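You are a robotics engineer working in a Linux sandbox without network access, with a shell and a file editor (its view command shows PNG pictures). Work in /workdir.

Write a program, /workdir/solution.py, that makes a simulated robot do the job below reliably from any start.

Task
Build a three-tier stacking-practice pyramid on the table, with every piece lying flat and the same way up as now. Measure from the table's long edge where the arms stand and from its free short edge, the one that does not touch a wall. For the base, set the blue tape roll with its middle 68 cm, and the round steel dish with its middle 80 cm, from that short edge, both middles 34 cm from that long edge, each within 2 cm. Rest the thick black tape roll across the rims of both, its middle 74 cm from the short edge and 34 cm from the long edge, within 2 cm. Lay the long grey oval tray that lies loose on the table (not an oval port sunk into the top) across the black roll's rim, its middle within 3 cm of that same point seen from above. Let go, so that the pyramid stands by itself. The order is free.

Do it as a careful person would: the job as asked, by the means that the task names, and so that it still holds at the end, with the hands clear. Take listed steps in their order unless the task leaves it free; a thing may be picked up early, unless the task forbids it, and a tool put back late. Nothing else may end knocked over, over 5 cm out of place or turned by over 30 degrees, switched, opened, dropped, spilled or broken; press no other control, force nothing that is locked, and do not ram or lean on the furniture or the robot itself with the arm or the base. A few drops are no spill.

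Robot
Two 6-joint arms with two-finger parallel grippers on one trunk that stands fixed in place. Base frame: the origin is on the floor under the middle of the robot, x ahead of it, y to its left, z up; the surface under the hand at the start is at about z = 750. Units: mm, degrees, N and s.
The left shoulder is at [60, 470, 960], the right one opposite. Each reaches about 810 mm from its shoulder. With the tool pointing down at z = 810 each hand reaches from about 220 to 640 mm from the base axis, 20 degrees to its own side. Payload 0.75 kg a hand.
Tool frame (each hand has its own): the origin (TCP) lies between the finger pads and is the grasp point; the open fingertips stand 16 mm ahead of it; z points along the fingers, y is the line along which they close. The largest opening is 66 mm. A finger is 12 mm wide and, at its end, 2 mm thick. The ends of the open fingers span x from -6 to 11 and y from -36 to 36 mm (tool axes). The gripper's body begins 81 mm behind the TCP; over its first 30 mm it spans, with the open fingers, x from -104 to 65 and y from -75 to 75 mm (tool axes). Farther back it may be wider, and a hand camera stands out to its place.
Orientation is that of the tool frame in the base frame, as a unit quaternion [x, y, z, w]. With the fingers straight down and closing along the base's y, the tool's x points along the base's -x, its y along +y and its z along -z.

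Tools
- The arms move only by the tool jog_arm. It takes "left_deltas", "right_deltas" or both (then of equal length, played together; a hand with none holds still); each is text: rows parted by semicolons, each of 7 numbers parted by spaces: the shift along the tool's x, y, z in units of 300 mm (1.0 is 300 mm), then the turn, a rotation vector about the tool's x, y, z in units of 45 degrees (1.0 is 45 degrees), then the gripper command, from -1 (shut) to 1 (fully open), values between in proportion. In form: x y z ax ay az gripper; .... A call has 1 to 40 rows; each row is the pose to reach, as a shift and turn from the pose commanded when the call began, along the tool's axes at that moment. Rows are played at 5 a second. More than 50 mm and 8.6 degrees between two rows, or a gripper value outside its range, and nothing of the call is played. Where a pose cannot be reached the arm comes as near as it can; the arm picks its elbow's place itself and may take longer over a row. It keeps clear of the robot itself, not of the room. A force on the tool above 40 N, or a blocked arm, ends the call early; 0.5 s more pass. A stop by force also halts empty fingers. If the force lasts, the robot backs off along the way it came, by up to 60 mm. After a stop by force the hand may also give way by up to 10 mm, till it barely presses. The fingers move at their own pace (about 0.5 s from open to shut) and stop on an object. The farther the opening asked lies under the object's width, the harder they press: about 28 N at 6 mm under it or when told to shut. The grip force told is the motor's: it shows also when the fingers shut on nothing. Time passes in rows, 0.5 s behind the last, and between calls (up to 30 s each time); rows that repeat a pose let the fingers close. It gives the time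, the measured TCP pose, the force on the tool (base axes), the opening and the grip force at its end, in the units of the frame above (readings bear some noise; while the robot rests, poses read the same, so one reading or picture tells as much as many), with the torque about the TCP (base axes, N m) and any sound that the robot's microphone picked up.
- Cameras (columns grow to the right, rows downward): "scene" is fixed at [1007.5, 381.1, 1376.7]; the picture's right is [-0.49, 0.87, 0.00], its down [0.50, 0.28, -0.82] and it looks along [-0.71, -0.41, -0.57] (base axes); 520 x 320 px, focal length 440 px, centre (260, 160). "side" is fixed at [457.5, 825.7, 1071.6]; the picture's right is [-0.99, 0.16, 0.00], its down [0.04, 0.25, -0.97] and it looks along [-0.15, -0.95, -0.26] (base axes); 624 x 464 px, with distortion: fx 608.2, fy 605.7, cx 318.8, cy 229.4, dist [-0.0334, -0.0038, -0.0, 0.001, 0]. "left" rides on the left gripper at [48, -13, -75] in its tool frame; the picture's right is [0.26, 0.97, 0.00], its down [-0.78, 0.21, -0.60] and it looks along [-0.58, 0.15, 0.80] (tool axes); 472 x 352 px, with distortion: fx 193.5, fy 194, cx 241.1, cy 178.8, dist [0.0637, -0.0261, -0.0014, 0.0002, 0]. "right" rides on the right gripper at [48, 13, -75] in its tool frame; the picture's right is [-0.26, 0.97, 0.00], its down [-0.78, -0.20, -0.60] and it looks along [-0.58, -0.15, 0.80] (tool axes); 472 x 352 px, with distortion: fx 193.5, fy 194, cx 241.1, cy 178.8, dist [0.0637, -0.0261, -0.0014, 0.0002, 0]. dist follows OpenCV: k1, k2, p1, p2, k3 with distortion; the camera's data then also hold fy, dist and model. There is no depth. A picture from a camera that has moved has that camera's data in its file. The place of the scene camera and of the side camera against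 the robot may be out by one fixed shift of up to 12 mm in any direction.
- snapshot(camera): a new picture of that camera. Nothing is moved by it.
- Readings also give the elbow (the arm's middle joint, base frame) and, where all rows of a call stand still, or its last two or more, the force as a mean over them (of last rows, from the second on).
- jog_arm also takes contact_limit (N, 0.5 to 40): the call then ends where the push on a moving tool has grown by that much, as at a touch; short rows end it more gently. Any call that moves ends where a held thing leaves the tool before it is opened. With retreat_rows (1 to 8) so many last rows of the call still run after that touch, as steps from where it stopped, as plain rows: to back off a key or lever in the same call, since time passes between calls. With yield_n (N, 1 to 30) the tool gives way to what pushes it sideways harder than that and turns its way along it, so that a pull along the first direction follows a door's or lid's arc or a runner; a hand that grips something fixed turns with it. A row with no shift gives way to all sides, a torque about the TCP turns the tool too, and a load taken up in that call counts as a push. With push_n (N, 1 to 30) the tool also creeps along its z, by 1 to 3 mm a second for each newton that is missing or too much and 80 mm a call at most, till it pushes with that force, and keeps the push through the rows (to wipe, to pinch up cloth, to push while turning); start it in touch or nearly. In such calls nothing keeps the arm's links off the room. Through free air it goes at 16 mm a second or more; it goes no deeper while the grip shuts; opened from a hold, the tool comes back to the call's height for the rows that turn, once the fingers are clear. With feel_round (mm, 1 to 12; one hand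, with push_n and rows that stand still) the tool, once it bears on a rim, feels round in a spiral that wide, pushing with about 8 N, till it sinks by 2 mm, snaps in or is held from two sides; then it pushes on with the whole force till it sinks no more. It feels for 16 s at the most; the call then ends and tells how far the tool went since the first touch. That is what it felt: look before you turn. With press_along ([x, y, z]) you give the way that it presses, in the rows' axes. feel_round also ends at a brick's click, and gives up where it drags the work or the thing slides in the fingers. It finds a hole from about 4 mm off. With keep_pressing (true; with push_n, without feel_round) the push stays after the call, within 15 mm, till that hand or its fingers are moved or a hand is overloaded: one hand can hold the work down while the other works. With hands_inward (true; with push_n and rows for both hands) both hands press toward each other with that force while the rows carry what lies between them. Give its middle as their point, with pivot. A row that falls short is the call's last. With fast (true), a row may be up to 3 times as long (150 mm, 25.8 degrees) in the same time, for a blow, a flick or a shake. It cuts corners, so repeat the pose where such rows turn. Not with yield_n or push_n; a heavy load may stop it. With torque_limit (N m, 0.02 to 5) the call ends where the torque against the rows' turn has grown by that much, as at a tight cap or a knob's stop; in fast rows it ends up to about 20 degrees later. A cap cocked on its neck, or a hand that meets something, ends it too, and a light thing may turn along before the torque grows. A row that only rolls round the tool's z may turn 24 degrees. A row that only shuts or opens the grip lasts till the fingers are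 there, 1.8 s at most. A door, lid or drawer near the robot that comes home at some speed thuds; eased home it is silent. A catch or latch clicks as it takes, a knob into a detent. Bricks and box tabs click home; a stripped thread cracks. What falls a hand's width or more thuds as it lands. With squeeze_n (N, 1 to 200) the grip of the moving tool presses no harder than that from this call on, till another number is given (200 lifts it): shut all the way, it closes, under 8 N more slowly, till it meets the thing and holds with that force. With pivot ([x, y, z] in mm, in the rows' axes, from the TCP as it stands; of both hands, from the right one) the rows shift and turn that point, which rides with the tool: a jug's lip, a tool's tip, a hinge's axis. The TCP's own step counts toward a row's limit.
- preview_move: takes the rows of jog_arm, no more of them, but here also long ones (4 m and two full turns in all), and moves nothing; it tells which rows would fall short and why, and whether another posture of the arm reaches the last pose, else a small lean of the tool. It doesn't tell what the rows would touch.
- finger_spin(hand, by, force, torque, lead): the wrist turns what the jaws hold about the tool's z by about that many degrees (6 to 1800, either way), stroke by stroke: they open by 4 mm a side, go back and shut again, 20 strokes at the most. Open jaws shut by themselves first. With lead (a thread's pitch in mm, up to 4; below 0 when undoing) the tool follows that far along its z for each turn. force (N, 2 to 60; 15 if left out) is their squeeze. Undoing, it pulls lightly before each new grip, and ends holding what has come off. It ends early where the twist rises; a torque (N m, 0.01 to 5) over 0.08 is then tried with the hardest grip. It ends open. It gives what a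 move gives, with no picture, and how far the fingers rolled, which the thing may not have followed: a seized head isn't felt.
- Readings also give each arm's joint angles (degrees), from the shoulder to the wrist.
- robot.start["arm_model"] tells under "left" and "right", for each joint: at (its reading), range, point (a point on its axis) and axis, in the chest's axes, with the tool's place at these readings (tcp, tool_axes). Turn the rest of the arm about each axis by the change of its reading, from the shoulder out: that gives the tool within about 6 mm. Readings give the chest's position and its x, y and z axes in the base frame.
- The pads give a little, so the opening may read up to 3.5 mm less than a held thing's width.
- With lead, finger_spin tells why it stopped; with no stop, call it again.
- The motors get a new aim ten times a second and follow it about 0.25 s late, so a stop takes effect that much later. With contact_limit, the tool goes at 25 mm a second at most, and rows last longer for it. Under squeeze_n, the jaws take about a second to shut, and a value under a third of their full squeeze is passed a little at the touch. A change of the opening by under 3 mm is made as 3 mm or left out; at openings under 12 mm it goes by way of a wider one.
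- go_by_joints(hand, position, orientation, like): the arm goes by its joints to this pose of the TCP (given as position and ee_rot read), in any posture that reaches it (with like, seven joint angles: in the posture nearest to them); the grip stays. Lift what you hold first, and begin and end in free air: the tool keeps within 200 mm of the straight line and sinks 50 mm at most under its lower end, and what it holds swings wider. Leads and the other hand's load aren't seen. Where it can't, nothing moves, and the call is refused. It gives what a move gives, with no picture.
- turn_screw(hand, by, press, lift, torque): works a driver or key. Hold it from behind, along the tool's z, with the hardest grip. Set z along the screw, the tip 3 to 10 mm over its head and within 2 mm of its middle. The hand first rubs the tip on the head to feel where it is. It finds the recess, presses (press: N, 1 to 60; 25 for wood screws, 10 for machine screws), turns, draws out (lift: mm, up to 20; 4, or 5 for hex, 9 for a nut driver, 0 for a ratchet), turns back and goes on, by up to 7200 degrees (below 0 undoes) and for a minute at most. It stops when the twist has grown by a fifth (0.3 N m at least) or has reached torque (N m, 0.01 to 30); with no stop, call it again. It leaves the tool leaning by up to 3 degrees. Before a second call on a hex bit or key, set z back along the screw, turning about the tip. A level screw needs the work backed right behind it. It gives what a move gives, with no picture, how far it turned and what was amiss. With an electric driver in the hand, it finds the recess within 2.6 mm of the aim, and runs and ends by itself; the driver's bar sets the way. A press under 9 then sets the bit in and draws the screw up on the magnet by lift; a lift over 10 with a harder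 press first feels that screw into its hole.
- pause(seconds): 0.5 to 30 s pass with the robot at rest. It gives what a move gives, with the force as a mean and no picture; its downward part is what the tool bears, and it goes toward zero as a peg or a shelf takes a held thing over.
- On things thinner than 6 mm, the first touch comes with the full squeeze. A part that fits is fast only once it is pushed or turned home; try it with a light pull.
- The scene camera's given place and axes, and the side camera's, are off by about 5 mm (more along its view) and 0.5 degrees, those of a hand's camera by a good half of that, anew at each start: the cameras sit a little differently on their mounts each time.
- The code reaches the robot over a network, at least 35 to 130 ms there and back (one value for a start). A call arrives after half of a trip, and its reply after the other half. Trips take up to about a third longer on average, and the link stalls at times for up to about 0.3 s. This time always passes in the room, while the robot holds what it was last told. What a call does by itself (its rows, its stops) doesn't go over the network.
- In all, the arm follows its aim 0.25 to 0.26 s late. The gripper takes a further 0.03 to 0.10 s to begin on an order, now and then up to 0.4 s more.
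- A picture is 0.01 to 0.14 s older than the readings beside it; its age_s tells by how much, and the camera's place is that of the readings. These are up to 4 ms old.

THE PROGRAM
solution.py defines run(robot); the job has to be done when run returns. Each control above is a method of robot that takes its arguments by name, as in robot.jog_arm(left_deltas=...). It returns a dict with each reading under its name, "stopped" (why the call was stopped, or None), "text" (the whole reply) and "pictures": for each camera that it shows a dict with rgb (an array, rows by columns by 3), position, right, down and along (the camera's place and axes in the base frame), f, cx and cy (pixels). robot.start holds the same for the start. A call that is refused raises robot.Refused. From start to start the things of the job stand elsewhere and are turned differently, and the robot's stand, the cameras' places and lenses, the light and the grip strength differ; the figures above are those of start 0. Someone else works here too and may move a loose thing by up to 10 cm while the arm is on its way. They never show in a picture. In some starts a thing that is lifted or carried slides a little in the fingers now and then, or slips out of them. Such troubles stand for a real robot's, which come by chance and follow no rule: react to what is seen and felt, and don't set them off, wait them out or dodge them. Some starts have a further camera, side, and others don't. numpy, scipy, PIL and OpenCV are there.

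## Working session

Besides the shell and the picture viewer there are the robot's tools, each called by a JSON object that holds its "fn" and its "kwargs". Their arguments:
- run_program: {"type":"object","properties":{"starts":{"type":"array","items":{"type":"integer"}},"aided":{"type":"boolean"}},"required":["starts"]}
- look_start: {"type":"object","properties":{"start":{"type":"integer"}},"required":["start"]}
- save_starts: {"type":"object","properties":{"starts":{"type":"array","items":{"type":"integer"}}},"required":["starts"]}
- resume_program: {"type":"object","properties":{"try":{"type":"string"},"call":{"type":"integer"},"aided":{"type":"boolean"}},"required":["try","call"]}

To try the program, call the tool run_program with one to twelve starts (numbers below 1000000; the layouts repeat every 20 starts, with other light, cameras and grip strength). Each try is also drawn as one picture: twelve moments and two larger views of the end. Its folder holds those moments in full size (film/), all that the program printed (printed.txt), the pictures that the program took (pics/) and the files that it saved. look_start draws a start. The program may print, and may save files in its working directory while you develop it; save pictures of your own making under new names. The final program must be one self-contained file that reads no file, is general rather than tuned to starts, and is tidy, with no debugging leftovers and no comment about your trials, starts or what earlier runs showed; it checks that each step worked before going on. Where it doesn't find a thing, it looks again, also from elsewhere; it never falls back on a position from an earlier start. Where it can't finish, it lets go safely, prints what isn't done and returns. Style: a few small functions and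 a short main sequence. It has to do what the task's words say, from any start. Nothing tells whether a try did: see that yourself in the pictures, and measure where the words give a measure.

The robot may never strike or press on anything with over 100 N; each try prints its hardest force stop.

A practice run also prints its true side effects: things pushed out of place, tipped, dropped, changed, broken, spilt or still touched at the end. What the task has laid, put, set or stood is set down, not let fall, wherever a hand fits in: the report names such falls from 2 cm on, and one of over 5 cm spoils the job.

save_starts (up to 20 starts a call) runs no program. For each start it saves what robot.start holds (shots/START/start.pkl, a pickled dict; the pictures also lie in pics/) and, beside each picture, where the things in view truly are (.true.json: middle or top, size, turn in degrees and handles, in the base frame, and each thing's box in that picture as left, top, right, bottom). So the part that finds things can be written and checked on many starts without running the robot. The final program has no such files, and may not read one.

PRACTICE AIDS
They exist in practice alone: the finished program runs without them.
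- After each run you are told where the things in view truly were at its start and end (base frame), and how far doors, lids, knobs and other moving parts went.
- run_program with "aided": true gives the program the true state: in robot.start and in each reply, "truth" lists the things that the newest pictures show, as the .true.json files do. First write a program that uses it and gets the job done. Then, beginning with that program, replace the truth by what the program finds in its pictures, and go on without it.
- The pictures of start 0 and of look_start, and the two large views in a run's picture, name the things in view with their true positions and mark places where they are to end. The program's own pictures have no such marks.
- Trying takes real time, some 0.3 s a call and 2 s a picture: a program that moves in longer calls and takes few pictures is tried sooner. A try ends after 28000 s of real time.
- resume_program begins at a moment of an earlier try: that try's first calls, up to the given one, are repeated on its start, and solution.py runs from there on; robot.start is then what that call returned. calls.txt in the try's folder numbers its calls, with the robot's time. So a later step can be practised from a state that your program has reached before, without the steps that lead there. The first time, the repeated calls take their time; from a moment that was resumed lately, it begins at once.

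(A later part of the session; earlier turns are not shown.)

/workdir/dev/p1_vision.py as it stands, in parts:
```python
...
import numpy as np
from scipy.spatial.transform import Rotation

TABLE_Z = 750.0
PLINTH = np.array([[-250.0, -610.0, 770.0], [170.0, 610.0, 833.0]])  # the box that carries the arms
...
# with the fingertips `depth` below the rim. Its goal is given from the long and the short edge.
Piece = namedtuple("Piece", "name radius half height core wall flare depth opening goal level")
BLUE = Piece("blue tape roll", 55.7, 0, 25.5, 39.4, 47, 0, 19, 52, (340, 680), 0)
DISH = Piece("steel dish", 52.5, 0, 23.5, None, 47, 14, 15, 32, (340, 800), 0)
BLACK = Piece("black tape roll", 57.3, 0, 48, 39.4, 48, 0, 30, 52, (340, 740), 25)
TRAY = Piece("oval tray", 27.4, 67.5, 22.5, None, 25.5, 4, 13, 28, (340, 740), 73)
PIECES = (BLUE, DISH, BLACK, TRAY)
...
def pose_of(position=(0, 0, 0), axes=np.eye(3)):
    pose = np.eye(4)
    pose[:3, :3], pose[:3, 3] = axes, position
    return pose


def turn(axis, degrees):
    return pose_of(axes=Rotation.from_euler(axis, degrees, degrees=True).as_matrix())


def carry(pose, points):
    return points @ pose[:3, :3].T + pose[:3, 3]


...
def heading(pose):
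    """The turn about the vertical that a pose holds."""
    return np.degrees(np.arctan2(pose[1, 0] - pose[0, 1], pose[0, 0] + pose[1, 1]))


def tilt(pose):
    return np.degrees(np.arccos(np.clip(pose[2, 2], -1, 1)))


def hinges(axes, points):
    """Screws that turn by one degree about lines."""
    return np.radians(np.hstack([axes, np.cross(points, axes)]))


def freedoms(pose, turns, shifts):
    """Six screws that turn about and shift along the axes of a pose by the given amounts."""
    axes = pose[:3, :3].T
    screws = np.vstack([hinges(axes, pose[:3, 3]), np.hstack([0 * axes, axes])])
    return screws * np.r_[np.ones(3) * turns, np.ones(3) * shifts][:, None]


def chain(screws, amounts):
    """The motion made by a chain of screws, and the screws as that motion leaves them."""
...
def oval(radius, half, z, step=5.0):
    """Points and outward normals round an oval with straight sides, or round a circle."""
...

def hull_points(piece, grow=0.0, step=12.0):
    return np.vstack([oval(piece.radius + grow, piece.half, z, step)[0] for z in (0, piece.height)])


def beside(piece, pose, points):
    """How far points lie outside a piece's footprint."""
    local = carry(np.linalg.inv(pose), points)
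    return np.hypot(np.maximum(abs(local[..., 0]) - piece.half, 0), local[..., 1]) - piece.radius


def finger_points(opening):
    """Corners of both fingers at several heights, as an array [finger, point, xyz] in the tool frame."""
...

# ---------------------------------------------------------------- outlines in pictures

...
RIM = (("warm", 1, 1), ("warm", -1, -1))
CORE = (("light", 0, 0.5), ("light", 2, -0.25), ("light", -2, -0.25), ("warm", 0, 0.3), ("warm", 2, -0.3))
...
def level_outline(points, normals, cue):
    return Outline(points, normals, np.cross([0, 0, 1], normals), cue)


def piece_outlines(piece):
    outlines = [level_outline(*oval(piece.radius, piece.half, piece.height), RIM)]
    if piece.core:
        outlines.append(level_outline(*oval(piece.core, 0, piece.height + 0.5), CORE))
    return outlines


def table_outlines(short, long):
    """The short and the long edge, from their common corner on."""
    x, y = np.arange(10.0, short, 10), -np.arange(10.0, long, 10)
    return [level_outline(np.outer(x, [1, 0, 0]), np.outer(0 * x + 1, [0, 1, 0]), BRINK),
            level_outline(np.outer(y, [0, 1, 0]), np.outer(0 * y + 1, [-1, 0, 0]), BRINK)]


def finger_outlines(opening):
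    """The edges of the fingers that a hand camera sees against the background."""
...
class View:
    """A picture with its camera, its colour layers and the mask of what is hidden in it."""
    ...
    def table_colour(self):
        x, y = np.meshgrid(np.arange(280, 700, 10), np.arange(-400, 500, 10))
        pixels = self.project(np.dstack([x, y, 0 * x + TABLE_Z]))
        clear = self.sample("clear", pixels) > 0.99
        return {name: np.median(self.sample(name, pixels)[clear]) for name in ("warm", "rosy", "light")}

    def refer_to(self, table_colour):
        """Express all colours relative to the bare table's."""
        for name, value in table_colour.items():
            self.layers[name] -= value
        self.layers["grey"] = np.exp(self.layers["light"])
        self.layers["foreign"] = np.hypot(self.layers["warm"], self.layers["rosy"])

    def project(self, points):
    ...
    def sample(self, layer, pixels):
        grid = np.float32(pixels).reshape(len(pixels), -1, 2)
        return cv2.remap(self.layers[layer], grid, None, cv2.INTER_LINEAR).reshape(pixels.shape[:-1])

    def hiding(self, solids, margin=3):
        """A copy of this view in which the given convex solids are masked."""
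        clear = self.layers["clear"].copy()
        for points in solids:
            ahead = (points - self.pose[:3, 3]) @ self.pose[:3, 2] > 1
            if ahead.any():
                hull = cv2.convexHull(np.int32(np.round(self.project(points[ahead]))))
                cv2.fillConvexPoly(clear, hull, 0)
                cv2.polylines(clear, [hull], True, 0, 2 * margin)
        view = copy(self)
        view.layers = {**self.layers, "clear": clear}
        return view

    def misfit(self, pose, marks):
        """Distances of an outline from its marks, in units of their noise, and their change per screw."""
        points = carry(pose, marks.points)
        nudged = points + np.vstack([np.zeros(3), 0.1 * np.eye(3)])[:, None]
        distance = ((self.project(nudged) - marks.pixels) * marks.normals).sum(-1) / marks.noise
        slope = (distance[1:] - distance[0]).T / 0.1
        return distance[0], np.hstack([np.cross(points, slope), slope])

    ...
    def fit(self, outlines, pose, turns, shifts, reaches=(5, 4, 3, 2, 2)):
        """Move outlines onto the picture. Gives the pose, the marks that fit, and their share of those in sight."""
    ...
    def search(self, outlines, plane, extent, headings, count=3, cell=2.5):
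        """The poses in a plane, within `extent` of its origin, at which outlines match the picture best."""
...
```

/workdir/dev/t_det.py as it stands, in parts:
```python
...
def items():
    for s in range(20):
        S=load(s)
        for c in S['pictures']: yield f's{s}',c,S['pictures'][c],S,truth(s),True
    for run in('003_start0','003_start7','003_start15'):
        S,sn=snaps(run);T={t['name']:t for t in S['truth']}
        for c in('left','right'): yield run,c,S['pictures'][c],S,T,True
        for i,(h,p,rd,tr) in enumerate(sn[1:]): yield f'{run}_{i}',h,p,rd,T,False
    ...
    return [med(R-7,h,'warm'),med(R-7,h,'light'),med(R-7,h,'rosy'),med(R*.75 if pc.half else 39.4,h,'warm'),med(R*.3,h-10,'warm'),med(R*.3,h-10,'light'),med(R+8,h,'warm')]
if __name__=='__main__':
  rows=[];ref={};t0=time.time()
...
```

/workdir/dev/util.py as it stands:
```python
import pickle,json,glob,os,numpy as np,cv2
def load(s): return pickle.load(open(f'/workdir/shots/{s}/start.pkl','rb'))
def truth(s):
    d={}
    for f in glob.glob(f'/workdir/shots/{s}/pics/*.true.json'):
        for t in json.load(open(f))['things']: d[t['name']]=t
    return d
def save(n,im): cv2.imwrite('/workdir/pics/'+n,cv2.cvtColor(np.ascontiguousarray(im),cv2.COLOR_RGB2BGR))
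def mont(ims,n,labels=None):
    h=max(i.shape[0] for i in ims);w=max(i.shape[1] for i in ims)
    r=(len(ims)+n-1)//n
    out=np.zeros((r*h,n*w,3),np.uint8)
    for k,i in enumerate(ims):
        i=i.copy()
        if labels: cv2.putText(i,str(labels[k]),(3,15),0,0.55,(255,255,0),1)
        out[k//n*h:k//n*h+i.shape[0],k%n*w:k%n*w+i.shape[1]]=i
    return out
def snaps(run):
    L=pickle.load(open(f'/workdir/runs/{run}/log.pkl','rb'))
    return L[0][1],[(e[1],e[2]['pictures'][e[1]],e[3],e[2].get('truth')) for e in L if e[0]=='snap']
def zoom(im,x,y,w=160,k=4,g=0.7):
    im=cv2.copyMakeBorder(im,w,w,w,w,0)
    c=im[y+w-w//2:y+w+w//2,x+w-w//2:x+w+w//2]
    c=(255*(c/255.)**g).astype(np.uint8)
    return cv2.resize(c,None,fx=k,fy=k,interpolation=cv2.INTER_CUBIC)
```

View /workdir/start0/pics/000_scene.png

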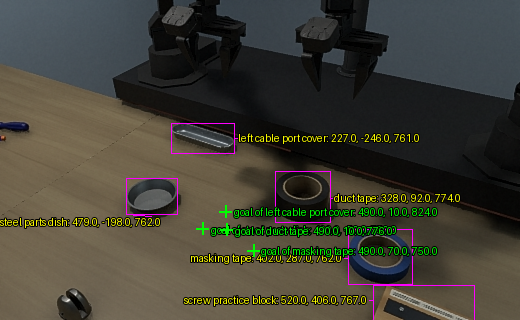

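```bash
cd /workdir/dev && cat > m1.py <<'E'
from util import *
S,sn=snaps('003_start7');sn=sn[1:]
ids=[0,2,3,7,13,14,15,16,17,18,19,33]
save('a.png',mont([(255*(sn[i][1]['rgb']/255.)**.7).astype(np.uint8) for i in ids],4,ids))
E
python m1.py; python - <<'E'
import sys;sys.path.insert(0,'/workdir/dev')
from util import *
for s in range(20):
    T=truth(s);x0,y0=T['left table side']['top'][0]-400,T['left table side']['top'][1]+740
    print(s,'x0',x0,'y0',y0,'goal',x0+340,y0-740,*[(n[:4],T[n]['centre'][:2]) for n in('masking tape','duct tape','steel parts dish','left cable port cover')],T['left cable port cover']['yaw'],T.get('screw practice block',{}).get('centre'),T.get('screw practice block',{}).get('yaw'))
S=load(0)
import pprint;pprint.pprint(S['arm_model'],width=200)
E
```

```text
0 x0 150.0 y0 750.0 goal 490.0 10.0 ('mask', [402.0, 287.0]) ('duct', [328.0, 92.0]) ('stee', [479.0, -198.0]) ('left', [227.0, -246.0]) -90.0 [520.0, 406.0, 767.0] -90.0
1 x0 100.0 y0 800.0 goal 440.0 60.0 ('mask', [370.0, 113.0]) ('duct', [295.0, -40.0]) ('stee', [380.0, -238.0]) ('left', [271.0, -221.0]) -90.0 [470.0, 312.0, 767.0] -90.0
2 x0 200.0 y0 800.0 goal 540.0 60.0 ('mask', [295.0, 250.0]) ('duct', [262.0, 85.0]) ('stee', [532.0, -124.0]) ('left', [235.0, -138.0]) -90.0 [517.0, 400.0, 767.0] -90.0
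3 x0 150.0 y0 750.0 goal 490.0 10.0 ('mask', [385.0, 272.0]) ('duct', [331.0, 108.0]) ('stee', [430.0, -130.0]) ('left', [219.0, -22.0]) -90.0 [520.0, 420.0, 767.0] -90.0
4 x0 150.0 y0 750.0 goal 490.0 10.0 ('mask', [296.0, 228.0]) ('duct', [292.0, -46.0]) ('stee', [377.0, -200.0]) ('left', [235.0, -261.0]) -90.0 [467.0, 350.0, 767.0] -90.0
5 x0 150.0 y0 800.0 goal 490.0 60.0 ('mask', [260.0, 240.0]) ('duct', [245.0, 51.0]) ('stee', [418.0, -134.0]) ('left', [281.0, -208.0]) -90.0 [410.0, 400.0, 767.0] -90.0
6 x0 150.0 y0 750.0 goal 490.0 10.0 ('mask', [370.0, 268.0]) ('duct', [276.0, 108.0]) ('stee', [532.0, -66.0]) ('left', [218.0, -70.0]) -90.0 [520.0, 428.0, 767.0] -90.0
7 x0 250.0 y0 850.0 goal 590.0 110.0 ('mask', [480.0, 93.0]) ('duct', [314.0, 57.0]) ('stee', [530.0, -178.0]) ('left', [303.0, -189.0]) -90.0 [620.0, 372.0, 767.0] -90.0
8 x0 150.0 y0 750.0 goal 490.0 10.0 ('mask', [440.0, 127.0]) ('duct', [326.0, -24.0]) ('stee', [488.0, -191.0]) ('left', [388.0, -236.0]) -90.0 [520.0, 311.0, 767.0] -90.0
9 x0 200.0 y0 800.0 goal 540.0 60.0 ('mask', [267.0, 324.0]) ('duct', [330.0, 63.0]) ('stee', [384.0, -150.0]) ('left', [256.0, -229.0]) -90.0 [474.0, 400.0, 767.0] -90.0
10 x0 200.0 y0 800.0 goal 540.0 60.0 ('mask', [396.0, 130.0]) ('duct', [257.0, 146.0]) ('stee', [367.0, -150.0]) ('left', [241.0, -111.0]) -90.0 [457.0, 400.0, 767.0] -90.0
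11 x0 200.0 y0 700.0 goal 540.0 -40.0 ('mask', [321.0, 185.0]) ('duct', [358.0, -13.0]) ('stee', [405.0, -250.0]) ('left', [235.0, -258.0]) -90.0 [495.0, 300.0, 767.0] -90.0
12 x0 150.0 y0 750.0 goal 490.0 10.0 ('mask', [341.0, 179.0]) ('duct', [274.0, -11.0]) ('stee', [376.0, -200.0]) ('left', [254.0, -203.0]) -90.0 [466.0, 350.0, 767.0] -90.0
13 x0 150.0 y0 750.0 goal 490.0 10.0 ('mask', [338.0, 313.0]) ('duct', [277.0, 19.0]) ('stee', [501.0, -200.0]) ('left', [292.0, -172.0]) -90.0 [520.0, 383.0, 767.0] -90.0
14 x0 100.0 y0 850.0 goal 440.0 110.0 ('mask', [248.0, 379.0]) ('duct', [285.0, 195.0]) ('stee', [430.0, -75.0]) ('left', [254.0, -130.0]) -90.0 [470.0, 512.0, 767.0] -90.0
15 x0 100.0 y0 750.0 goal 440.0 10.0 ('mask', [322.0, 216.0]) ('duct', [259.0, 13.0]) ('stee', [413.0, -109.0]) ('left', [267.0, -267.0]) -90.0 [439.0, 350.0, 767.0] -90.0
16 x0 150.0 y0 750.0 goal 490.0 10.0 ('mask', [370.0, 249.0]) ('duct', [257.0, 86.0]) ('stee', [449.0, -60.0]) ('left', [222.0, -155.0]) -90.0 [520.0, 409.0, 767.0] -90.0
17 x0 200.0 y0 700.0 goal 540.0 -40.0 ('mask', [373.0, 154.0]) ('duct', [368.0, -106.0]) ('stee', [425.0, -250.0]) ('left', [230.0, -268.0]) -90.0 [515.0, 300.0, 767.0] -90.0
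18 x0 100.0 y0 850.0 goal 440.0 110.0 ('mask', [276.0, 260.0]) ('duct', [279.0, 65.0]) ('stee', [391.0, -81.0]) ('left', [246.0, -203.0]) -90.0 [470.0, 387.0, 767.0] -90.0
19 x0 150.0 y0 750.0 goal 490.0 10.0 ('mask', [287.0, 190.0]) ('duct', [296.0, -61.0]) ('stee', [517.0, -182.0]) ('left', [291.0, -319.0]) -90.0 [520.0, 271.0, 767.0] -90.0
{'left': {'at': [50.89, 11.6, 0.0, 78.79, 0.02, 90.3, 50.87],
          'axis': [[0.0, 0.0, -1.0], [0.776, 0.6308, 0.0], [0.0, 0.0, 0.0], [0.776, 0.6308, 0.0], [-0.6307, 0.776, 0.0068], [0.776, 0.6308, -0.0004], [0.0079, -0.009, 0.9999]],
          'point': [[60.0, 470.0, -48.1], [60.0, 470.0, 0.0], [60.0, 470.0, 0.0], [134.9, 377.9, 281.9], [261.0, 222.7, 280.5], [324.1, 145.1, 279.9], [323.3, 146.1, 175.1]],
          'range': [[-175.0, 175.0], [-104.0, 70.0], [0.0, 0.0], [2.0, 178.0], [-175.0, 175.0], [-105.0, 126.0], [-175.0, 175.0]],
          'slides': [False, False, False, False, False, False, False],
          'tcp': [322.6, 146.9, 80.1],
          'tool_axes': [[-1.0, -0.0004, 0.0071], [-0.0003, 1.0, 0.009], [-0.0071, 0.009, -0.9999]]},
 'right': {'at': [51.63, 15.34, 0.0, 76.26, 0.03, 89.19, 51.52],
           'axis': [[0.0, 0.0, 1.0], [-0.784, 0.6208, 0.0], [0.0, 0.0, 0.0], [-0.784, 0.6208, 0.0], [0.6205, 0.7837, -0.0279], [-0.784, 0.6208, 0.0005], [-0.009, -0.0105, -0.9999]],
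           'point': [[60.0, -470.0, -48.0], [60.0, -470.0, 0.0], [60.0, -470.0, 0.0], [144.9, -362.7, 273.5], [269.0, -206.0, 268.0], [331.1, -127.6, 265.2], [330.2, -128.7, 160.4]],
           'range': [[-175.0, 175.0], [-104.0, 70.0], [0.0, 0.0], [2.0, 178.0], [-175.0, 175.0], [-105.0, 126.0], [-175.0, 175.0]],
           'slides': [False, False, False, False, False, False, False],
           'tcp': [329.4, -129.7, 65.4],
           'tool_axes': [[-1.0, -0.001, 0.0082], [-0.0011, 0.9999, -0.0105], [-0.0082, -0.0105, -0.9999]]}}
```

View /workdir/pics/a.png

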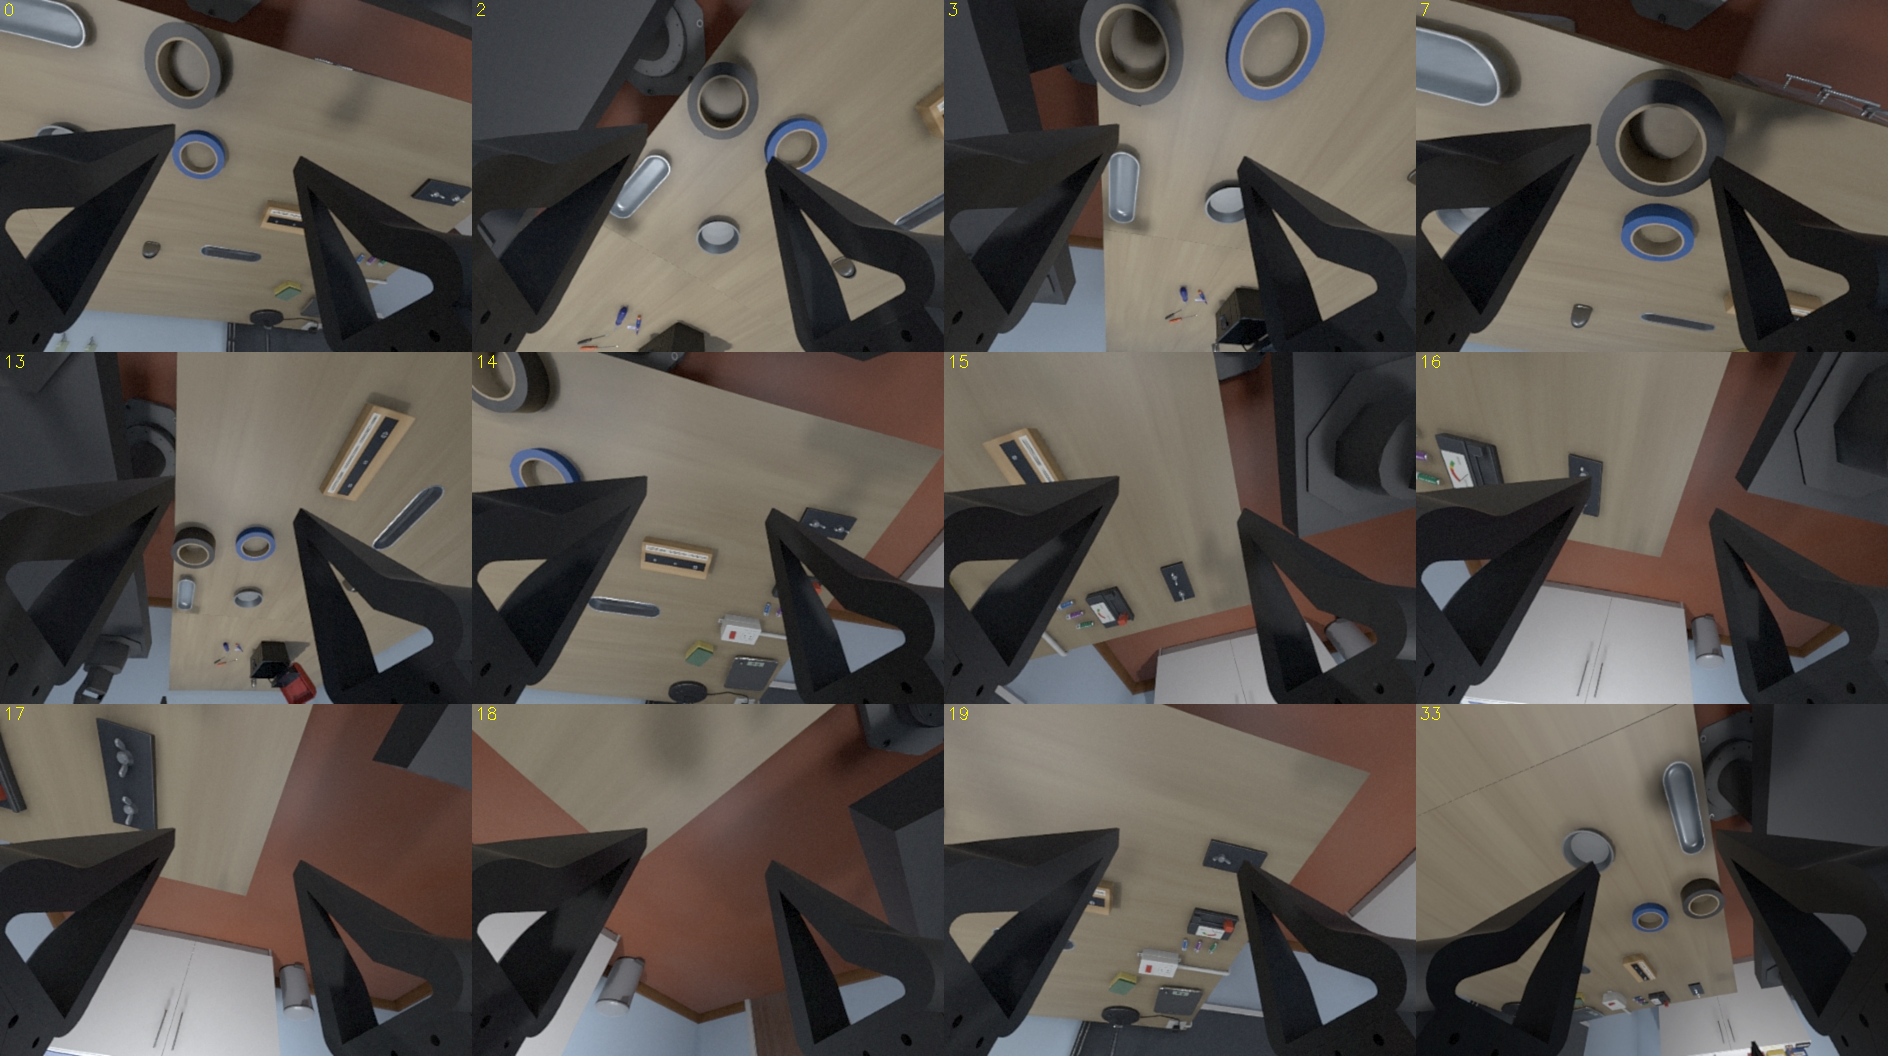

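```bash
cd /workdir/dev && python - <<'E'
s=open('p1_vision.py').read()
s=s.replace("from scipy.spatial.transform import Rotation","from scipy.linalg import block_diag\nfrom scipy.spatial.transform import Rotation")
s=s.replace('''    def hiding(self, solids, margin=3):''','''    def resembles(self, piece, pose):
        """Whether the colours within an outline are those of the piece."""
        def ring(radius, layer="warm", below=0):
            pixels = self.project(carry(pose, oval(radius, piece.half, piece.height - below)[0]))
            values = self.sample(layer, pixels)[self.sample("clear", pixels) > 0.99]
            return np.median(values) if len(values) else np.nan

        face, middle = ring(piece.radius - 7), 0.3 * piece.radius
        if piece is BLUE:
            return face < -0.62
        if piece is BLACK:
            return -0.62 < face < min(-0.15, ring(piece.core) - 0.1)
        return -0.65 < face < -0.18 and ring(middle, below=10) < -0.18 and ring(middle, "light", 10) > -0.8

    def hiding(self, solids, margin=3):''')
open('p1_vision.py','w').write(s)
E
cat > p2_world.py <<'E'


# ---------------------------------------------------------------- what is known of the room

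Frame = namedtuple("Frame", "pose screws unknowns")  # a pose and the screws by which it may be wrong


class Estimate:
    """An iterated Kalman filter over the amounts of screws. Each starts at 0 with a spread of 1."""

    def __init__(self):
        self.amounts, self.spread = np.zeros(0), np.zeros((0, 0))

    def unknowns(self, count=6):
        self.amounts, self.spread = np.r_[self.amounts, np.zeros(count)], block_diag(self.spread, np.eye(count))
        return np.arange(len(self.amounts))[-count:]

    def frame(self, pose, turns, shifts):
        return Frame(pose, freedoms(pose, turns, shifts), self.unknowns())

    def pose(self, frame):
        return chain(frame.screws, self.amounts[frame.unknowns])[0] @ frame.pose

    def accept(self, view, body, marks, limit=30):
        """Take in marks of a body's outline, unless they are too much at odds with what is known."""
        camera, amounts = view.camera, self.amounts
        index, noise = np.r_[camera.unknowns, body.unknowns], max(1, len(marks.points) / 15)
        for _ in range(4):
            (camera_move, camera_screws), (body_move, body_screws) = (
                chain(frame.screws, amounts[frame.unknowns]) for frame in (camera, body))
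            view.pose = camera_move @ camera.pose
            distance, slope = view.misfit(body_move @ body.pose, marks)
            slope = slope @ np.vstack([-camera_screws, body_screws]).T
            news = slope @ (amounts - self.amounts)[index] - distance
            shared = self.spread[:, index] @ slope.T
            weight = np.linalg.inv(slope @ shared[index] + noise * np.eye(len(news)))
            amounts = self.amounts + shared @ (weight @ news)
        accepted = news @ weight @ news < limit
        TRACE.append(news @ weight @ news)  #DEV
        if accepted:
            self.amounts, self.spread = amounts, self.spread - shared @ weight @ shared.T
        view.pose = self.pose(camera)
        return accepted


class World(Estimate):
    """The table's corner and the pieces that are not in a hand, as the pictures so far show them."""

    def __init__(self, robot):
        super().__init__()
        self.robot, self.corner, self.bodies = robot, None, {}
        self.views, self.colours, self.fixed_cameras = [], {}, {}

    def places(self, but=None):
        return {piece: self.pose(body) for piece, body in self.bodies.items() if piece is not but}

    def add_view(self, name, view, camera):
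        if name not in self.colours:
            self.colours[name] = view.table_colour()
        view.refer_to(self.colours[name])
        view.camera, view.pose = camera, self.pose(camera)
        self.views.append(view)
        return view

    def fixed_view(self, name):
        view = View(self.robot.snapshot(camera=name)["pictures"][name])
        if name not in self.fixed_cameras:
            self.fixed_cameras[name] = self.frame(view.pose, 0.5, 8)
        view = self.add_view(name, view, self.fixed_cameras[name])
        return view

    def support(self, piece, pose):
        """The height at which a piece would rest if it were lowered onto the pieces of the tiers below."""
        tops = [place[2, 3] + other.height for other, place in self.places(piece).items()
                if other.level < piece.level and beside(other, place, pose[:3, 3]) < piece.radius - 15]
        return max(tops, default=TABLE_Z)

    def spot(self, view, piece, anywhere):
        """The pose and the marks of the best match for a piece in a view, or None."""
        outlines, headings = piece_outlines(piece), np.arange(0, 180, 6) if piece.half else [0]
        needed = 0.3 * sum(len(outline.points) for outline in outlines)

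        def matches(starts):
            fits = (view.fit(outlines, start, (4, 4, 5 if piece.half else 0), (10, 10, 12)) for start in starts)
            return [(pose, marks, share) for pose, marks, share in fits
                    if share > 0.6 and len(marks.points) > needed and view.resembles(piece, pose)]

        found, areas = [], []
        if piece in self.bodies:
            last = self.pose(self.bodies[piece])
            found = matches([last])
            areas = [(pose_of([*last[:2, 3], z]), 130) for z in {TABLE_Z, round(last[2, 3])}]
        if anywhere:
            areas.append((pose_of([480, 0, TABLE_Z]), (330, 520)))
        if not found or found[0][2] < 0.8:
            found += [match for area in areas for match in matches(view.search(outlines, *area, headings))]
        return max(found, key=lambda match: match[2] * len(match[1].points) ** 0.3)[:2] if found else None

    def locate(self, view, piece, anywhere):
        """Explain a sighting: the piece is where it was, or lies flat elsewhere, or lies askew."""
        view.pose, known = self.pose(view.camera), self.bodies.get(piece)
        rim = (self.pose(known)[2, 3] if known else TABLE_Z) + piece.height
        view = view.hiding(carry(place, hull_points(other)) for other, place in self.places(piece).items()
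                           if place[2, 3] + other.height > rim + 10)
        match = self.spot(view, piece, anywhere)
        if match is None:
            return False
        pose, marks = match
        if known:
            flipped = piece.half and (self.pose(known)[:3, 0] @ pose[:3, 0] < 0)
            if self.accept(view, known, marks._replace(points=marks.points * [-1, -1, 1]) if flipped else marks):
                return True
        flat = pose_of([*pose[:2, 3], self.support(piece, pose)]) @ turn("z", heading(pose))
        body = self.frame(flat, (0.5, 0.5, 30 if piece.half else 0), (100, 100, 0.7))
        if not self.accept(view, body, marks):
            body = self.frame(pose, (20, 20, 30 if piece.half else 0), 100)
            lowest = carry(pose, hull_points(piece))[:, 2].min()
            if lowest < TABLE_Z - 8 or not self.accept(view, body, marks):
                return False
        self.bodies[piece] = body
        return True

    def study(self, view, pieces=PIECES, lost=()):
        """Look for pieces from the top tier down, for lost ones all over the table. Gives those found."""
        return [piece for piece in pieces[::-1] if self.locate(view, piece, piece in lost)]

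    def trace_table(self, view):
        """Measure the table's edges in a view. Until the corner is known, the view has to show it."""
        view.pose = self.pose(view.camera)
        view = view.hiding([list_corners(PLINTH)] + [carry(place, hull_points(piece))
                                                     for piece, place in self.places().items()], 5)
        if self.corner is None:
            outlines = table_outlines(200, 200)
            for start in view.search(outlines, pose_of([170, 770, TABLE_Z]), 220, range(-6, 7, 3), cell=4):
                pose, marks, share = view.fit(outlines, start, (2, 2, 3), (10, 10, 0))
                corner = self.frame(pose_of(pose[:3, 3]), (0, 0, 2), (100, 100, 0))
                if share > 0.7 and (abs(marks.points[:, :2]) > 0).sum(0).min() > 6 and self.accept(view, corner, marks):
                    self.corner = corner
                    return True
            return False
        corner = self.pose(self.corner)
        camera = carry(np.linalg.inv(corner), view.pose[:3, 3])
        outlines = [outline for outline in table_outlines(600, 1500) if camera @ outline.normals[0] < 0]
        if not outlines:
            return False
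        _, marks, share = view.fit(outlines, corner, 0.7, 5, (8, 6, 4, 3, 2))
        return share > 0.6 and self.accept(view, self.corner, marks)
E
python - <<'E'
s=open('/workdir/dev/p1_vision.py').read()
s=s.replace('''def hull_points(''','''def list_corners(box, count=2):
    return np.array(list(product(*np.linspace(*box, count).T)))


def hull_points(''')
open('/workdir/dev/p1_vision.py','w').write(s)
E
cat > p3_arm.py <<'E'


# ---------------------------------------------------------------- the arms

class Mishap(Exception):
    """A step did not go as planned."""


class Arm:
    """One arm. Its poses are true ones: what it reads, corrected by the errors estimated so far."""

    JOINTS = [0, 1, 3, 4, 5, 6]
    JOINT_ERRORS = np.array([1.2, 0.8, 0.8, 3.5, 1.5, 3.5])

    def __init__(self, world, side):
        self.world, self.side, self.reading = world, side, world.robot.start
        model, chest = self.reading["arm_model"][side], np.array(self.reading["chest position"])
        self.rest, self.limits, axes, points = (np.array(model[key])[self.JOINTS]
                                                for key in ("at", "range", "axis", "point"))
        self.screws, self.shoulder = hinges(axes, points + chest), points[1] + chest
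        self.rest_pose = pose_of(model["tcp"] + chest, Rotation.from_matrix(np.transpose(model["tool_axes"])).as_matrix())
        self.wrist = carry(np.linalg.inv(self.rest_pose), points[4] + chest)
        self.errors, self.mount, self.wobble = world.unknowns(12), world.unknowns(), world.unknowns()
        self.opening, self.load = 66, None

    def joints(self):
        return np.array(self.reading[self.side + "_joint angles"])[self.JOINTS]

    def forward(self, joints):
        move, screws = chain(self.screws, joints - self.rest)
        return move @ self.rest_pose, screws

    def frame(self, joints):
        """The tool with its errors: a wobble that is new in each picture, the arm's mount, the joints' zeros."""
        pose, screws = self.forward(joints)
        screws = np.vstack([freedoms(pose, *WOBBLE), freedoms(pose_of(self.shoulder), 0.5, 5),
                            screws * self.JOINT_ERRORS[:, None]])
        return Frame(pose, screws, np.r_[self.wobble, self.errors])

    def pose(self, joints=None):
        return self.world.pose(self.frame(self.joints() if joints is None else joints))

    def view(self, picture=None):
        """A picture from the hand's camera, with the fingers and the load masked."""
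        view = View(picture or self.world.robot.snapshot(camera=self.side)["pictures"][self.side])
        self.wobble = self.world.unknowns()
        tool, mount = self.frame(self.joints()), freedoms(view.pose, 0.35, 3)
        camera = Frame(view.pose, np.vstack([tool.screws, mount]), np.r_[tool.unknowns, self.mount])
        fingers = finger_points(self.reading[self.side + "_opening"])
        if self.side not in self.world.colours:
            self.find_fingers(view, tool.pose, Frame(view.pose, mount, self.mount))
        view.pose = self.world.pose(camera)
        return self.world.add_view(self.side, view.hiding(carry(self.pose(), fingers), 5), camera)

    def find_fingers(self, view, tool, camera):
        """Measure how the camera sits against the fingers."""
        view = copy(view)
        view.layers = dict(view.layers)
        view.refer_to(view.hiding(carry(tool, finger_points(66)), 10).table_colour())
        view.camera = camera
        outlines = finger_outlines(self.reading[self.side + "_opening"])
        _, marks, share = view.fit(outlines, tool, 0.3, 3, (16, 12, 8, 5, 3, 2))
        print('fingers', share, len(marks.points))  #DEV
        if share > 0.5:
            self.world.accept(view, self.world.frame(tool, 0.2, 0.3), marks)
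E
cat > build.py <<'E'
import sys
parts=['p1_vision.py','p2_world.py','p3_arm.py','p4_plan.py','p5_job.py']
import os
src=''.join(open('/workdir/dev/'+p).read() for p in parts if os.path.exists('/workdir/dev/'+p))
mode=sys.argv[1] if len(sys.argv)>1 else 'lib'
if mode=='final':
    src=''.join(l for l in src.splitlines(True) if '#DEV' not in l)
    open('/workdir/solution.py','w').write(src)
else:
    src+='\n\nTRACE=[]\n'
    open('/workdir/dev/sol.py','w').write(src)
    if mode=='dev': open('/workdir/solution.py','w').write(src+open('/workdir/dev/tail.py').read())
print(len(src.splitlines()),'lines')
E
python build.py
cat > t_world.py <<'E'
from util import *
import sol,sys,time
from sol import *
sol.WOBBLE=(float(os.environ.get('WR',.2)),float(os.environ.get('WS',1)))
np.set_printoptions(suppress=True,precision=1,linewidth=220)
NAME={BLUE:'masking tape',BLACK:'duct tape',DISH:'steel parts dish',TRAY:'left cable port cover'}
class R:
    def snapshot(s,camera): return s.start
def errs(w,T):
    x0,y0=T['left table side']['top'][0]-400,T['left table side']['top'][1]+740
    C=np.linalg.inv(w.pose(w.corner))
    return np.array([(C@p)[:2,3]-(np.array(T[NAME[k]]['centre'][:2])-[x0,y0]) for k,p in w.places().items()]).ravel(),w.pose(w.corner)[:2,3]-[x0,y0],heading(w.pose(w.corner))
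def go(run,ids,verbose=False,fixed=('scene',)):
    S,sn=snaps(run);sn=sn[1:];T={t['name']:t for t in S['truth']}
    r=R();r.start=S;w=World(r);A={h:Arm(w,h) for h in('left','right')}
    def rep(tag,f):
        sol.TRACE.clear();t=time.time();o=f()
        if verbose:print(tag,[p.name[:4] for p in o] if isinstance(o,list) else o,np.array(sol.TRACE),'%.2f'%(time.time()-t))
    for c in fixed: rep(c,lambda:w.study(w.fixed_view(c),lost=PIECES if c=='scene' else ()))
    for h in A: rep(h,lambda:w.study(A[h].view(S['pictures'][h])))
    for i in ids:
        h,p,rd,_=sn[i];A[h].reading=rd
        rep(i,lambda:w.study(A[h].view(p)))
        if i==max(j for j in ids if j<20):
            for v in w.views[::-1]: rep('table',lambda:w.trace_table(v))
            if verbose:print(*errs(w,T))
        elif w.corner: rep('  table',lambda:w.trace_table(w.views[-1]))
    print(run,*errs(w,T))
    if verbose:
        for h,a in A.items(): print(h,w.amounts[a.errors],w.amounts[a.mount])
    return w
if __name__=='__main__':
    for run in('003_start0','003_start7','003_start15'):
        go(run,list(range(34)),run in sys.argv[1:])
E
python t_world.py 003_start15
```

```text
516 lines
fingers 0.9558823529411765 65
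fingers 1.0 68
003_start0 [ 17.4  16.9  -0.1  13.9 -10.6  22.4  15.    4.8] [ 9.2 -0.9] -1.0024535225647875
fingers 0.9852941176470589 67
fingers 1.0 68
003_start7 [ -1.8   9.1  -4.2   6.3 -11.5   9.4] [  5.8 -11.7] -0.31874930597715834
scene ['oval', 'blac', 'stee'] [14.9 17.6 43.2  5.5 97.3] 0.45
fingers 0.9852941176470589 67
left ['blac', 'stee'] [ 4.1 11.  70.2 29.3] 0.16
fingers 0.9852941176470589 67
right ['oval', 'stee'] [ 2.2 15.3 73.2 56.3  1.5] 0.05
0 [] [] 0.15
1 ['oval'] [15.8] 0.06
2 [] [] 0.14
3 [] [39.9 31.9] 0.08
4 [] [] 0.13
5 [] [] 0.12
6 [] [] 0.14
7 [] [] 0.15
8 [] [] 0.15
9 [] [] 0.10
10 [] [] 0.09
11 ['oval'] [40.  25.4] 0.15
12 ['oval', 'stee'] [ 40.3  12.9 369.5 505.7   7.3] 0.09
13 ['oval'] [16.8] 0.07
14 [] [] 0.10
15 [] [] 0.09
16 [] [] 0.09
17 [] [] 0.09
18 [] [] 0.09
19 [] [] 0.09
table False [] 0.03
table False [] 0.04
table False [] 0.04
table False [] 0.04
table True [4.6] 0.04
table True [1.3] 0.01
table False [] 0.00
table False [] 0.00
table False [] 0.00
table False [] 0.00
table False [] 0.00
table False [] 0.00
table False [] 0.00
table False [] 0.00
table False [] 0.00
table False [] 0.00
table False [] 0.00
table False [] 0.00
table False [] 0.00
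table False [] 0.00
table False [] 0.00
table False [] 0.00
table False [] 0.01
[-209.7    2.5 -216.9    2.2 -336.3 -136.4] [218.3  -3.4] -0.624545336849555
20 [] [] 0.17
  table False [] 0.00
21 [] [] 0.19
  table False [] 0.00
22 [] [] 0.16
  table False [] 0.01
23 [] [] 0.15
  table False [] 0.01
24 [] [] 0.10
  table False [] 0.00
25 [] [] 0.10
  table False [] 0.00
26 ['oval'] [12.5] 0.06
  table False [] 0.00
27 [] [] 0.13
  table False [] 0.00
28 [] [] 0.13
  table False [] 0.00
29 ['oval'] [50.9 29. ] 0.06
  table False [] 0.01
30 ['oval'] [14.7] 0.08
  table False [] 0.01
31 ['oval'] [44.8 41.   3.5] 0.05
  table False [] 0.00
32 ['oval'] [17.8] 0.06
  table False [] 0.00
33 ['oval'] [32.  57.8  9.1] 0.11
  table False [] 0.01
003_start15 [-202.7   10.1 -213.3    1.  -333.3 -140.8] [218.2   6.2] -0.14897012175296273
left [-0.9  0.8  0.7  1.2  0.8  0.5 -1.7  0.8 -0.2  1.9  0.8  1.6] [-2.3  1.3 -0.2  1.2 -0.7 -0.7]
right [ 2.   0.1 -0.1 -1.  -1.9  1.5 -0.1 -1.8 -1.5 -0.2 -1.   1.2] [ 0.3  0.4 -0.2  0.8  0.4  0.4]
```

```bash
cd /workdir/dev && cat > dbg.py <<'E'
from util import *
import sol
from sol import *
def show(view,rgb,items,k=2):
    im=cv2.resize((255*(rgb/255.)**.7).astype(np.uint8),None,fx=k,fy=k,interpolation=cv2.INTER_CUBIC)
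    m=cv2.resize(view.layers['clear'],None,fx=k,fy=k)<.5
    im[m]=im[m]//2+np.array([0,40,0],np.uint8)
    for pts,col in items:
        for u in (pts if pts.shape[-1]==2 else view.project(pts)):
            if abs(u).max()<5000: cv2.circle(im,tuple(((u+.5)*k).astype(int)),1,col,-1)
    return im
def outl(pc,pose): return carry(pose,np.vstack([o.points for o in piece_outlines(pc)]))
E
cat > d1.py <<'E'
from dbg import *
from t_world import *
S,sn=snaps('003_start15');T={t['name']:t for t in S['truth']}
r=R();r.start=S;w=World(r)
v=w.fixed_view('scene');it=[]
for pc in PIECES:
    o=piece_outlines(pc)
    for st in v.search(o,pose_of([480,0,750]),(330,520),np.arange(0,180,6) if pc.half else [0]):
        pose,m,q=v.fit(o,st,(4,4,5 if pc.half else 0),(10,10,12))
        print(pc.name,pose[:3,3],tilt(pose),'%.2f'%q,len(m.points),sum(len(a.points) for a in o),v.resembles(pc,pose),T[NAME[pc]]['centre'])
        if q>.5 and v.resembles(pc,pose): it+=[(outl(pc,pose),(255,0,0)),(m.pixels,(0,255,0))]
save('a.png',show(v,S['pictures']['scene']['rgb'],it,3))
E
python d1.py
```

```text
blue tape roll [323.8 203.2 748.2] 10.834633481512661 0.88 105 120 True [322.0, 216.0, 762.0]
blue tape roll [248.3   2.9 760.7] 4.851276950739659 0.78 94 120 False [322.0, 216.0, 762.0]
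blue tape roll [ 407.  -118.8  734.2] 2.364175006796911 0.65 78 120 False [322.0, 216.0, 762.0]
steel dish [ 423.4 -115.2  764.4] 3.8619757315734713 1.00 66 66 True [413.0, -109.0, 762.0]
steel dish [343.4 195.8 775.9] 12.892124490776588 1.00 66 66 False [413.0, -109.0, 762.0]
steel dish [341.1 197.  738.7] 11.115893126875708 0.68 45 66 False [413.0, -109.0, 762.0]
black tape roll [321.3 204.7 724.2] 6.942788731930806 0.80 97 122 False [259.0, 13.0, 774.0]
black tape roll [246.9   2.8 737.4] 2.877499193140351 0.88 107 122 True [259.0, 13.0, 774.0]
black tape roll [ 406.8 -119.5  708.7] 2.767695837167804 0.65 79 122 False [259.0, 13.0, 774.0]
oval tray [ 266.  -272.4  746.9] 3.9757999224531075 1.00 88 88 True [267.0, -267.0, 761.0]
oval tray [445.6 347.9 749.8] 2.535422995477721 0.77 68 88 False [267.0, -267.0, 761.0]
oval tray [447.9 326.8 753.4] 1.949459639429345 0.68 60 88 False [267.0, -267.0, 761.0]
```

View /workdir/pics/a.png

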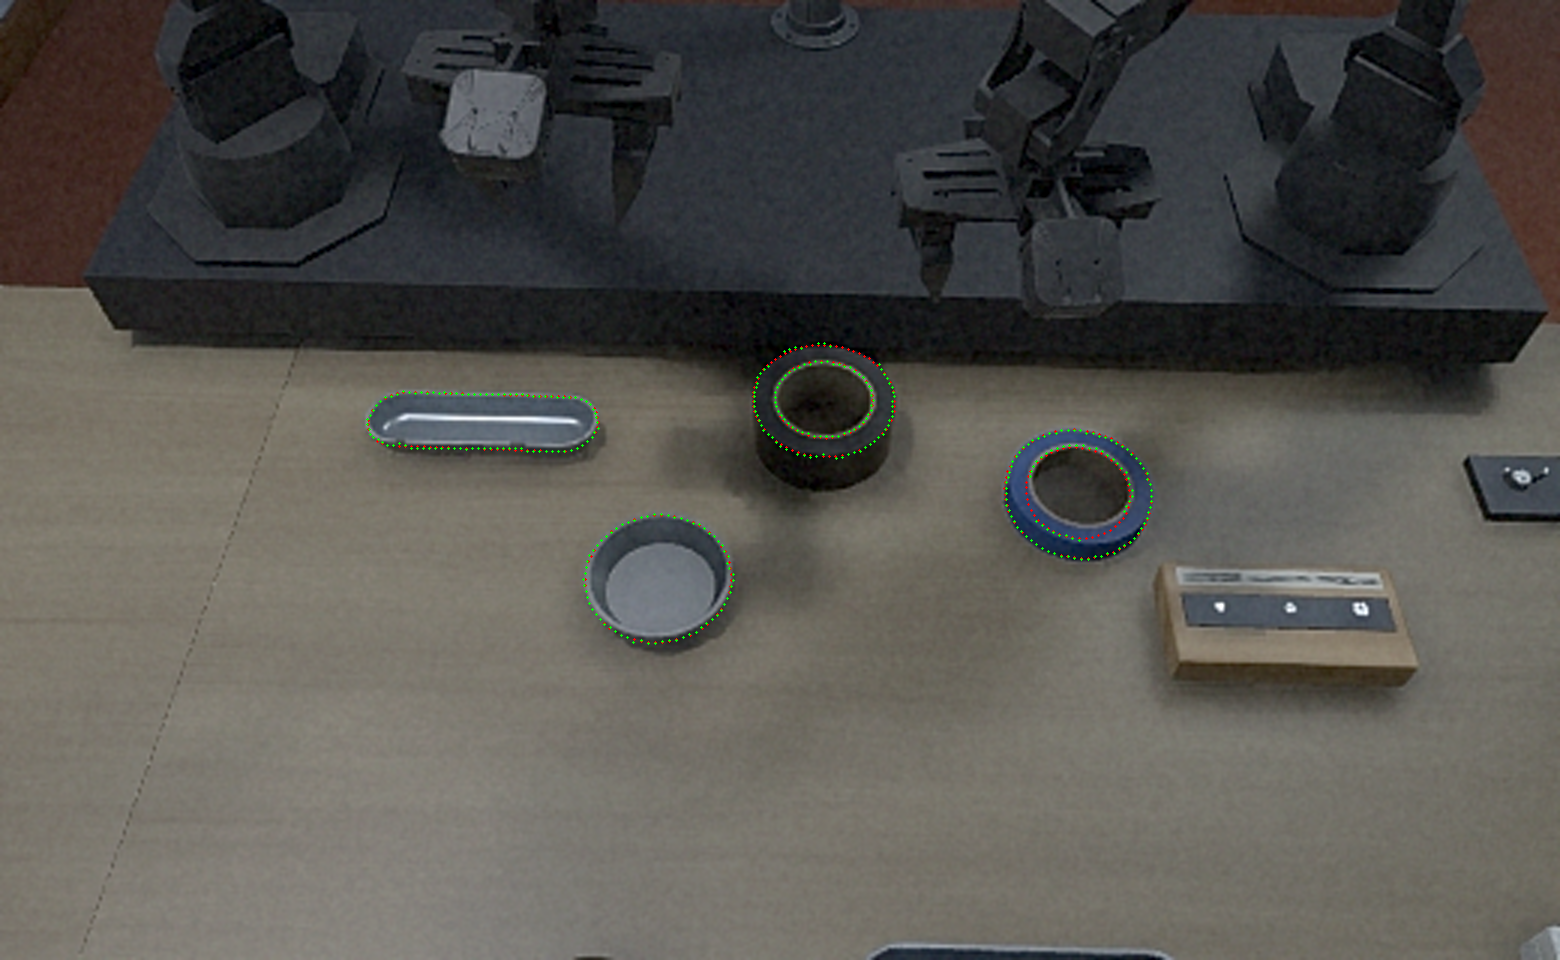

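```bash
cd /workdir/dev && python - <<'E'
s=open('p1_vision.py').read()
a=s.index('def piece_outlines');b=s.index('def table_outlines')
s=s[:a]+'''def piece_outlines(piece, eye=(0, 0, 1e6)):
    """A piece's silhouette as seen from `eye`: its rim, or its foot where the outer wall shows. Also a roll's core."""
    rim, normals = oval(piece.radius, piece.half, piece.height)
    drop = np.outer(normals[:, 0] * 0 + 1, [0, 0, piece.height - piece.foot[1]]) + normals * piece.foot[0]
    wall_shows = ((eye - rim) * np.cross(np.cross([0, 0, 1], normals), drop)).sum(1, keepdims=True) > 0
    outlines = [level_outline(rim - drop * wall_shows, normals, RIM)]
    if piece.core:
        outlines.append(level_outline(*oval(piece.core, 0, piece.height + 0.5), CORE))
    return outlines


'''+s[b:]
s=s.replace('"name radius half height core wall','"name radius half height foot core wall')
s=s.replace('55.7, 0, 25.5, 39.4','55.7, 0, 25.5, (0, 0), 39.4').replace('52.5, 0, 23.5, None','52.5, 0, 23.5, (8, 0), None').replace('57.3, 0, 48, 39.4','57.3, 0, 48, (0, 0), 39.4').replace('67.5, 22.5, None','67.5, 22.5, (4, 4), None')
s=s.replace('''    def resembles(''','''    def fit_piece(self, piece, start, turns, shifts):
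        outlines = piece_outlines(piece, carry(np.linalg.inv(start), self.pose[:3, 3]))
        return self.fit(outlines, start, (turns, turns, 5 if piece.half else 0), shifts)

    def resembles(''')
open('p1_vision.py','w').write(s)
s=open('p2_world.py').read()
s=s.replace("view.fit(outlines, start, (4, 4, 5 if piece.half else 0), (10, 10, 12))","view.fit_piece(piece, start, 3, (10, 10, 12))")
open('p2_world.py','w').write(s)
E
sed -i 's/pose,m,q=v.fit(o,st,(4,4,5 if pc.half else 0),(10,10,12))/pose,m,q=v.fit_piece(pc,st,3,(10,10,12))/' d1.py
python build.py; python d1.py; python t_world.py 003_start15
```

```text
524 lines
blue tape roll [306.7 209.2 729.8] 0.12589933196729616 1.00 120 120 True [322.0, 216.0, 762.0]
blue tape roll [233.4   3.6 745.5] 3.6046257036069513 0.62 75 120 False [322.0, 216.0, 762.0]
blue tape roll [ 415.8 -117.   735.8] 4.749303033580624 0.40 48 120 False [322.0, 216.0, 762.0]
steel dish [ 421.3 -115.6  762.4] 1.0034600468168944 0.95 63 66 True [413.0, -109.0, 762.0]
steel dish [348.4 193.9 782.1] 6.990056767197712 0.97 64 66 False [413.0, -109.0, 762.0]
steel dish [343.3 196.  753.5] 17.155423397945793 0.52 34 66 False [413.0, -109.0, 762.0]
black tape roll [322.3 203.  724. ] 2.374265809857036 0.72 88 122 False [259.0, 13.0, 774.0]
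black tape roll [241.2   3.2 731.5] 2.316977579146201 0.64 78 122 True [259.0, 13.0, 774.0]
black tape roll [ 418.9 -116.9  725.1] 6.156464139276355 0.44 54 122 False [259.0, 13.0, 774.0]
oval tray [ 255.1 -278.5  736.5] 11.046178182916499 0.99 87 88 True [267.0, -267.0, 761.0]
oval tray [434.4 356.7 732.2] 9.085883107286456 0.82 72 88 False [267.0, -267.0, 761.0]
oval tray [436.1 330.8 735.4] 9.399902729499216 0.68 60 88 False [267.0, -267.0, 761.0]
fingers 0.9558823529411765 65
fingers 1.0 68
003_start0 [ -5.3 -10.4  -7.9  -7.3 -24.8  -9.2  -5.7  -5.5] [8.9 6.3] 0.0236014400450305
fingers 0.9852941176470589 67
fingers 1.0 68
003_start7 [ -2.  -11.3  -5.3 -10.1 -14.9 -24.    2.7 -12.3] [ 7.4 17.4] -0.05313930670266366
scene ['blac', 'stee', 'blue'] [40.6 15.4 27.3 21.7] 0.43
fingers 0.9852941176470589 67
left ['blac', 'stee', 'blue'] [ 4.1 12.4 69.7 37.4  4.7 99.2 42.7  3.4] 0.10
fingers 0.9852941176470589 67
right ['stee'] [ 2.2 11.2] 0.05
0 ['blue'] [4.8] 0.09
1 ['blue'] [13.2] 0.10
2 ['blue'] [7.2] 0.11
3 [] [] 0.12
4 [] [] 0.06
5 [] [] 0.08
6 [] [] 0.12
7 [] [] 0.13
8 ['blue'] [34.3 34.1  2.2] 0.15
9 ['blue'] [22.3] 0.07
10 ['blue'] [4.1] 0.06
11 ['blue'] [5.4] 0.11
12 ['stee', 'blue'] [1243.3   68.6    8.5    7.7] 0.11
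13 [] [] 0.12
14 [] [] 0.07
15 [] [] 0.08
16 [] [] 0.03
17 [] [] 0.03
18 [] [] 0.03
19 [] [] 0.06
table False [] 0.03
table False [] 0.03
table False [] 0.03
table False [] 0.03
table True [3.] 0.02
table False [] 0.01
table False [] 0.00
table False [] 0.00
table False [] 0.00
table False [] 0.00
table False [] 0.00
table False [] 0.00
table False [] 0.00
table False [] 0.00
table False [] 0.00
table False [] 0.00
table False [] 0.00
table False [] 0.00
table False [] 0.00
table False [] 0.00
table False [] 0.00
table False [] 0.00
table False [] 0.01
[-169.3  -33.4 -301.2 -248.5 -163.5  -30.9] [159.4  26.4] 0.23918988183707765
20 [] [] 0.08
  table False [] 0.00
21 ['blue'] [24.2] 0.10
  table False [] 0.00
22 [] [] 0.12
  table False [] 0.00
23 ['blue'] [33.3 12.7] 0.07
  table False [] 0.01
24 [] [] 0.04
  table False [] 0.00
25 [] [] 0.03
  table False [] 0.00
26 [] [] 0.06
  table False [] 0.00
27 [] [] 0.05
  table False [] 0.00
28 [] [] 0.04
  table False [] 0.00
29 ['blue'] [27.4] 0.11
  table False [] 0.00
30 ['blue'] [18.7] 0.11
  table False [] 0.00
31 [] [] 0.05
  table False [] 0.01
32 [] [] 0.05
  table False [] 0.00
33 ['blue'] [17.] 0.09
  table False [] 0.01
003_start15 [-176.8  -34.8 -312.5 -247.2 -168.9   -7.8] [166.  22.] 0.16381146892526907
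left [ 0.6 -2.6 -0.  -0.2  0.3  1.4  0.  -1.3  0.1  1.6  0.4  1.8] [-0.2  0.9 -0.2  1.3 -0.4 -0.7]
right [ 0.6 -0.   0.3 -0.2  0.5  1.5  0.8 -0.7  0.7 -0.6  0.3  1.7] [ 0.5 -0.2 -0.3  0.9  0.5  0.4]
```

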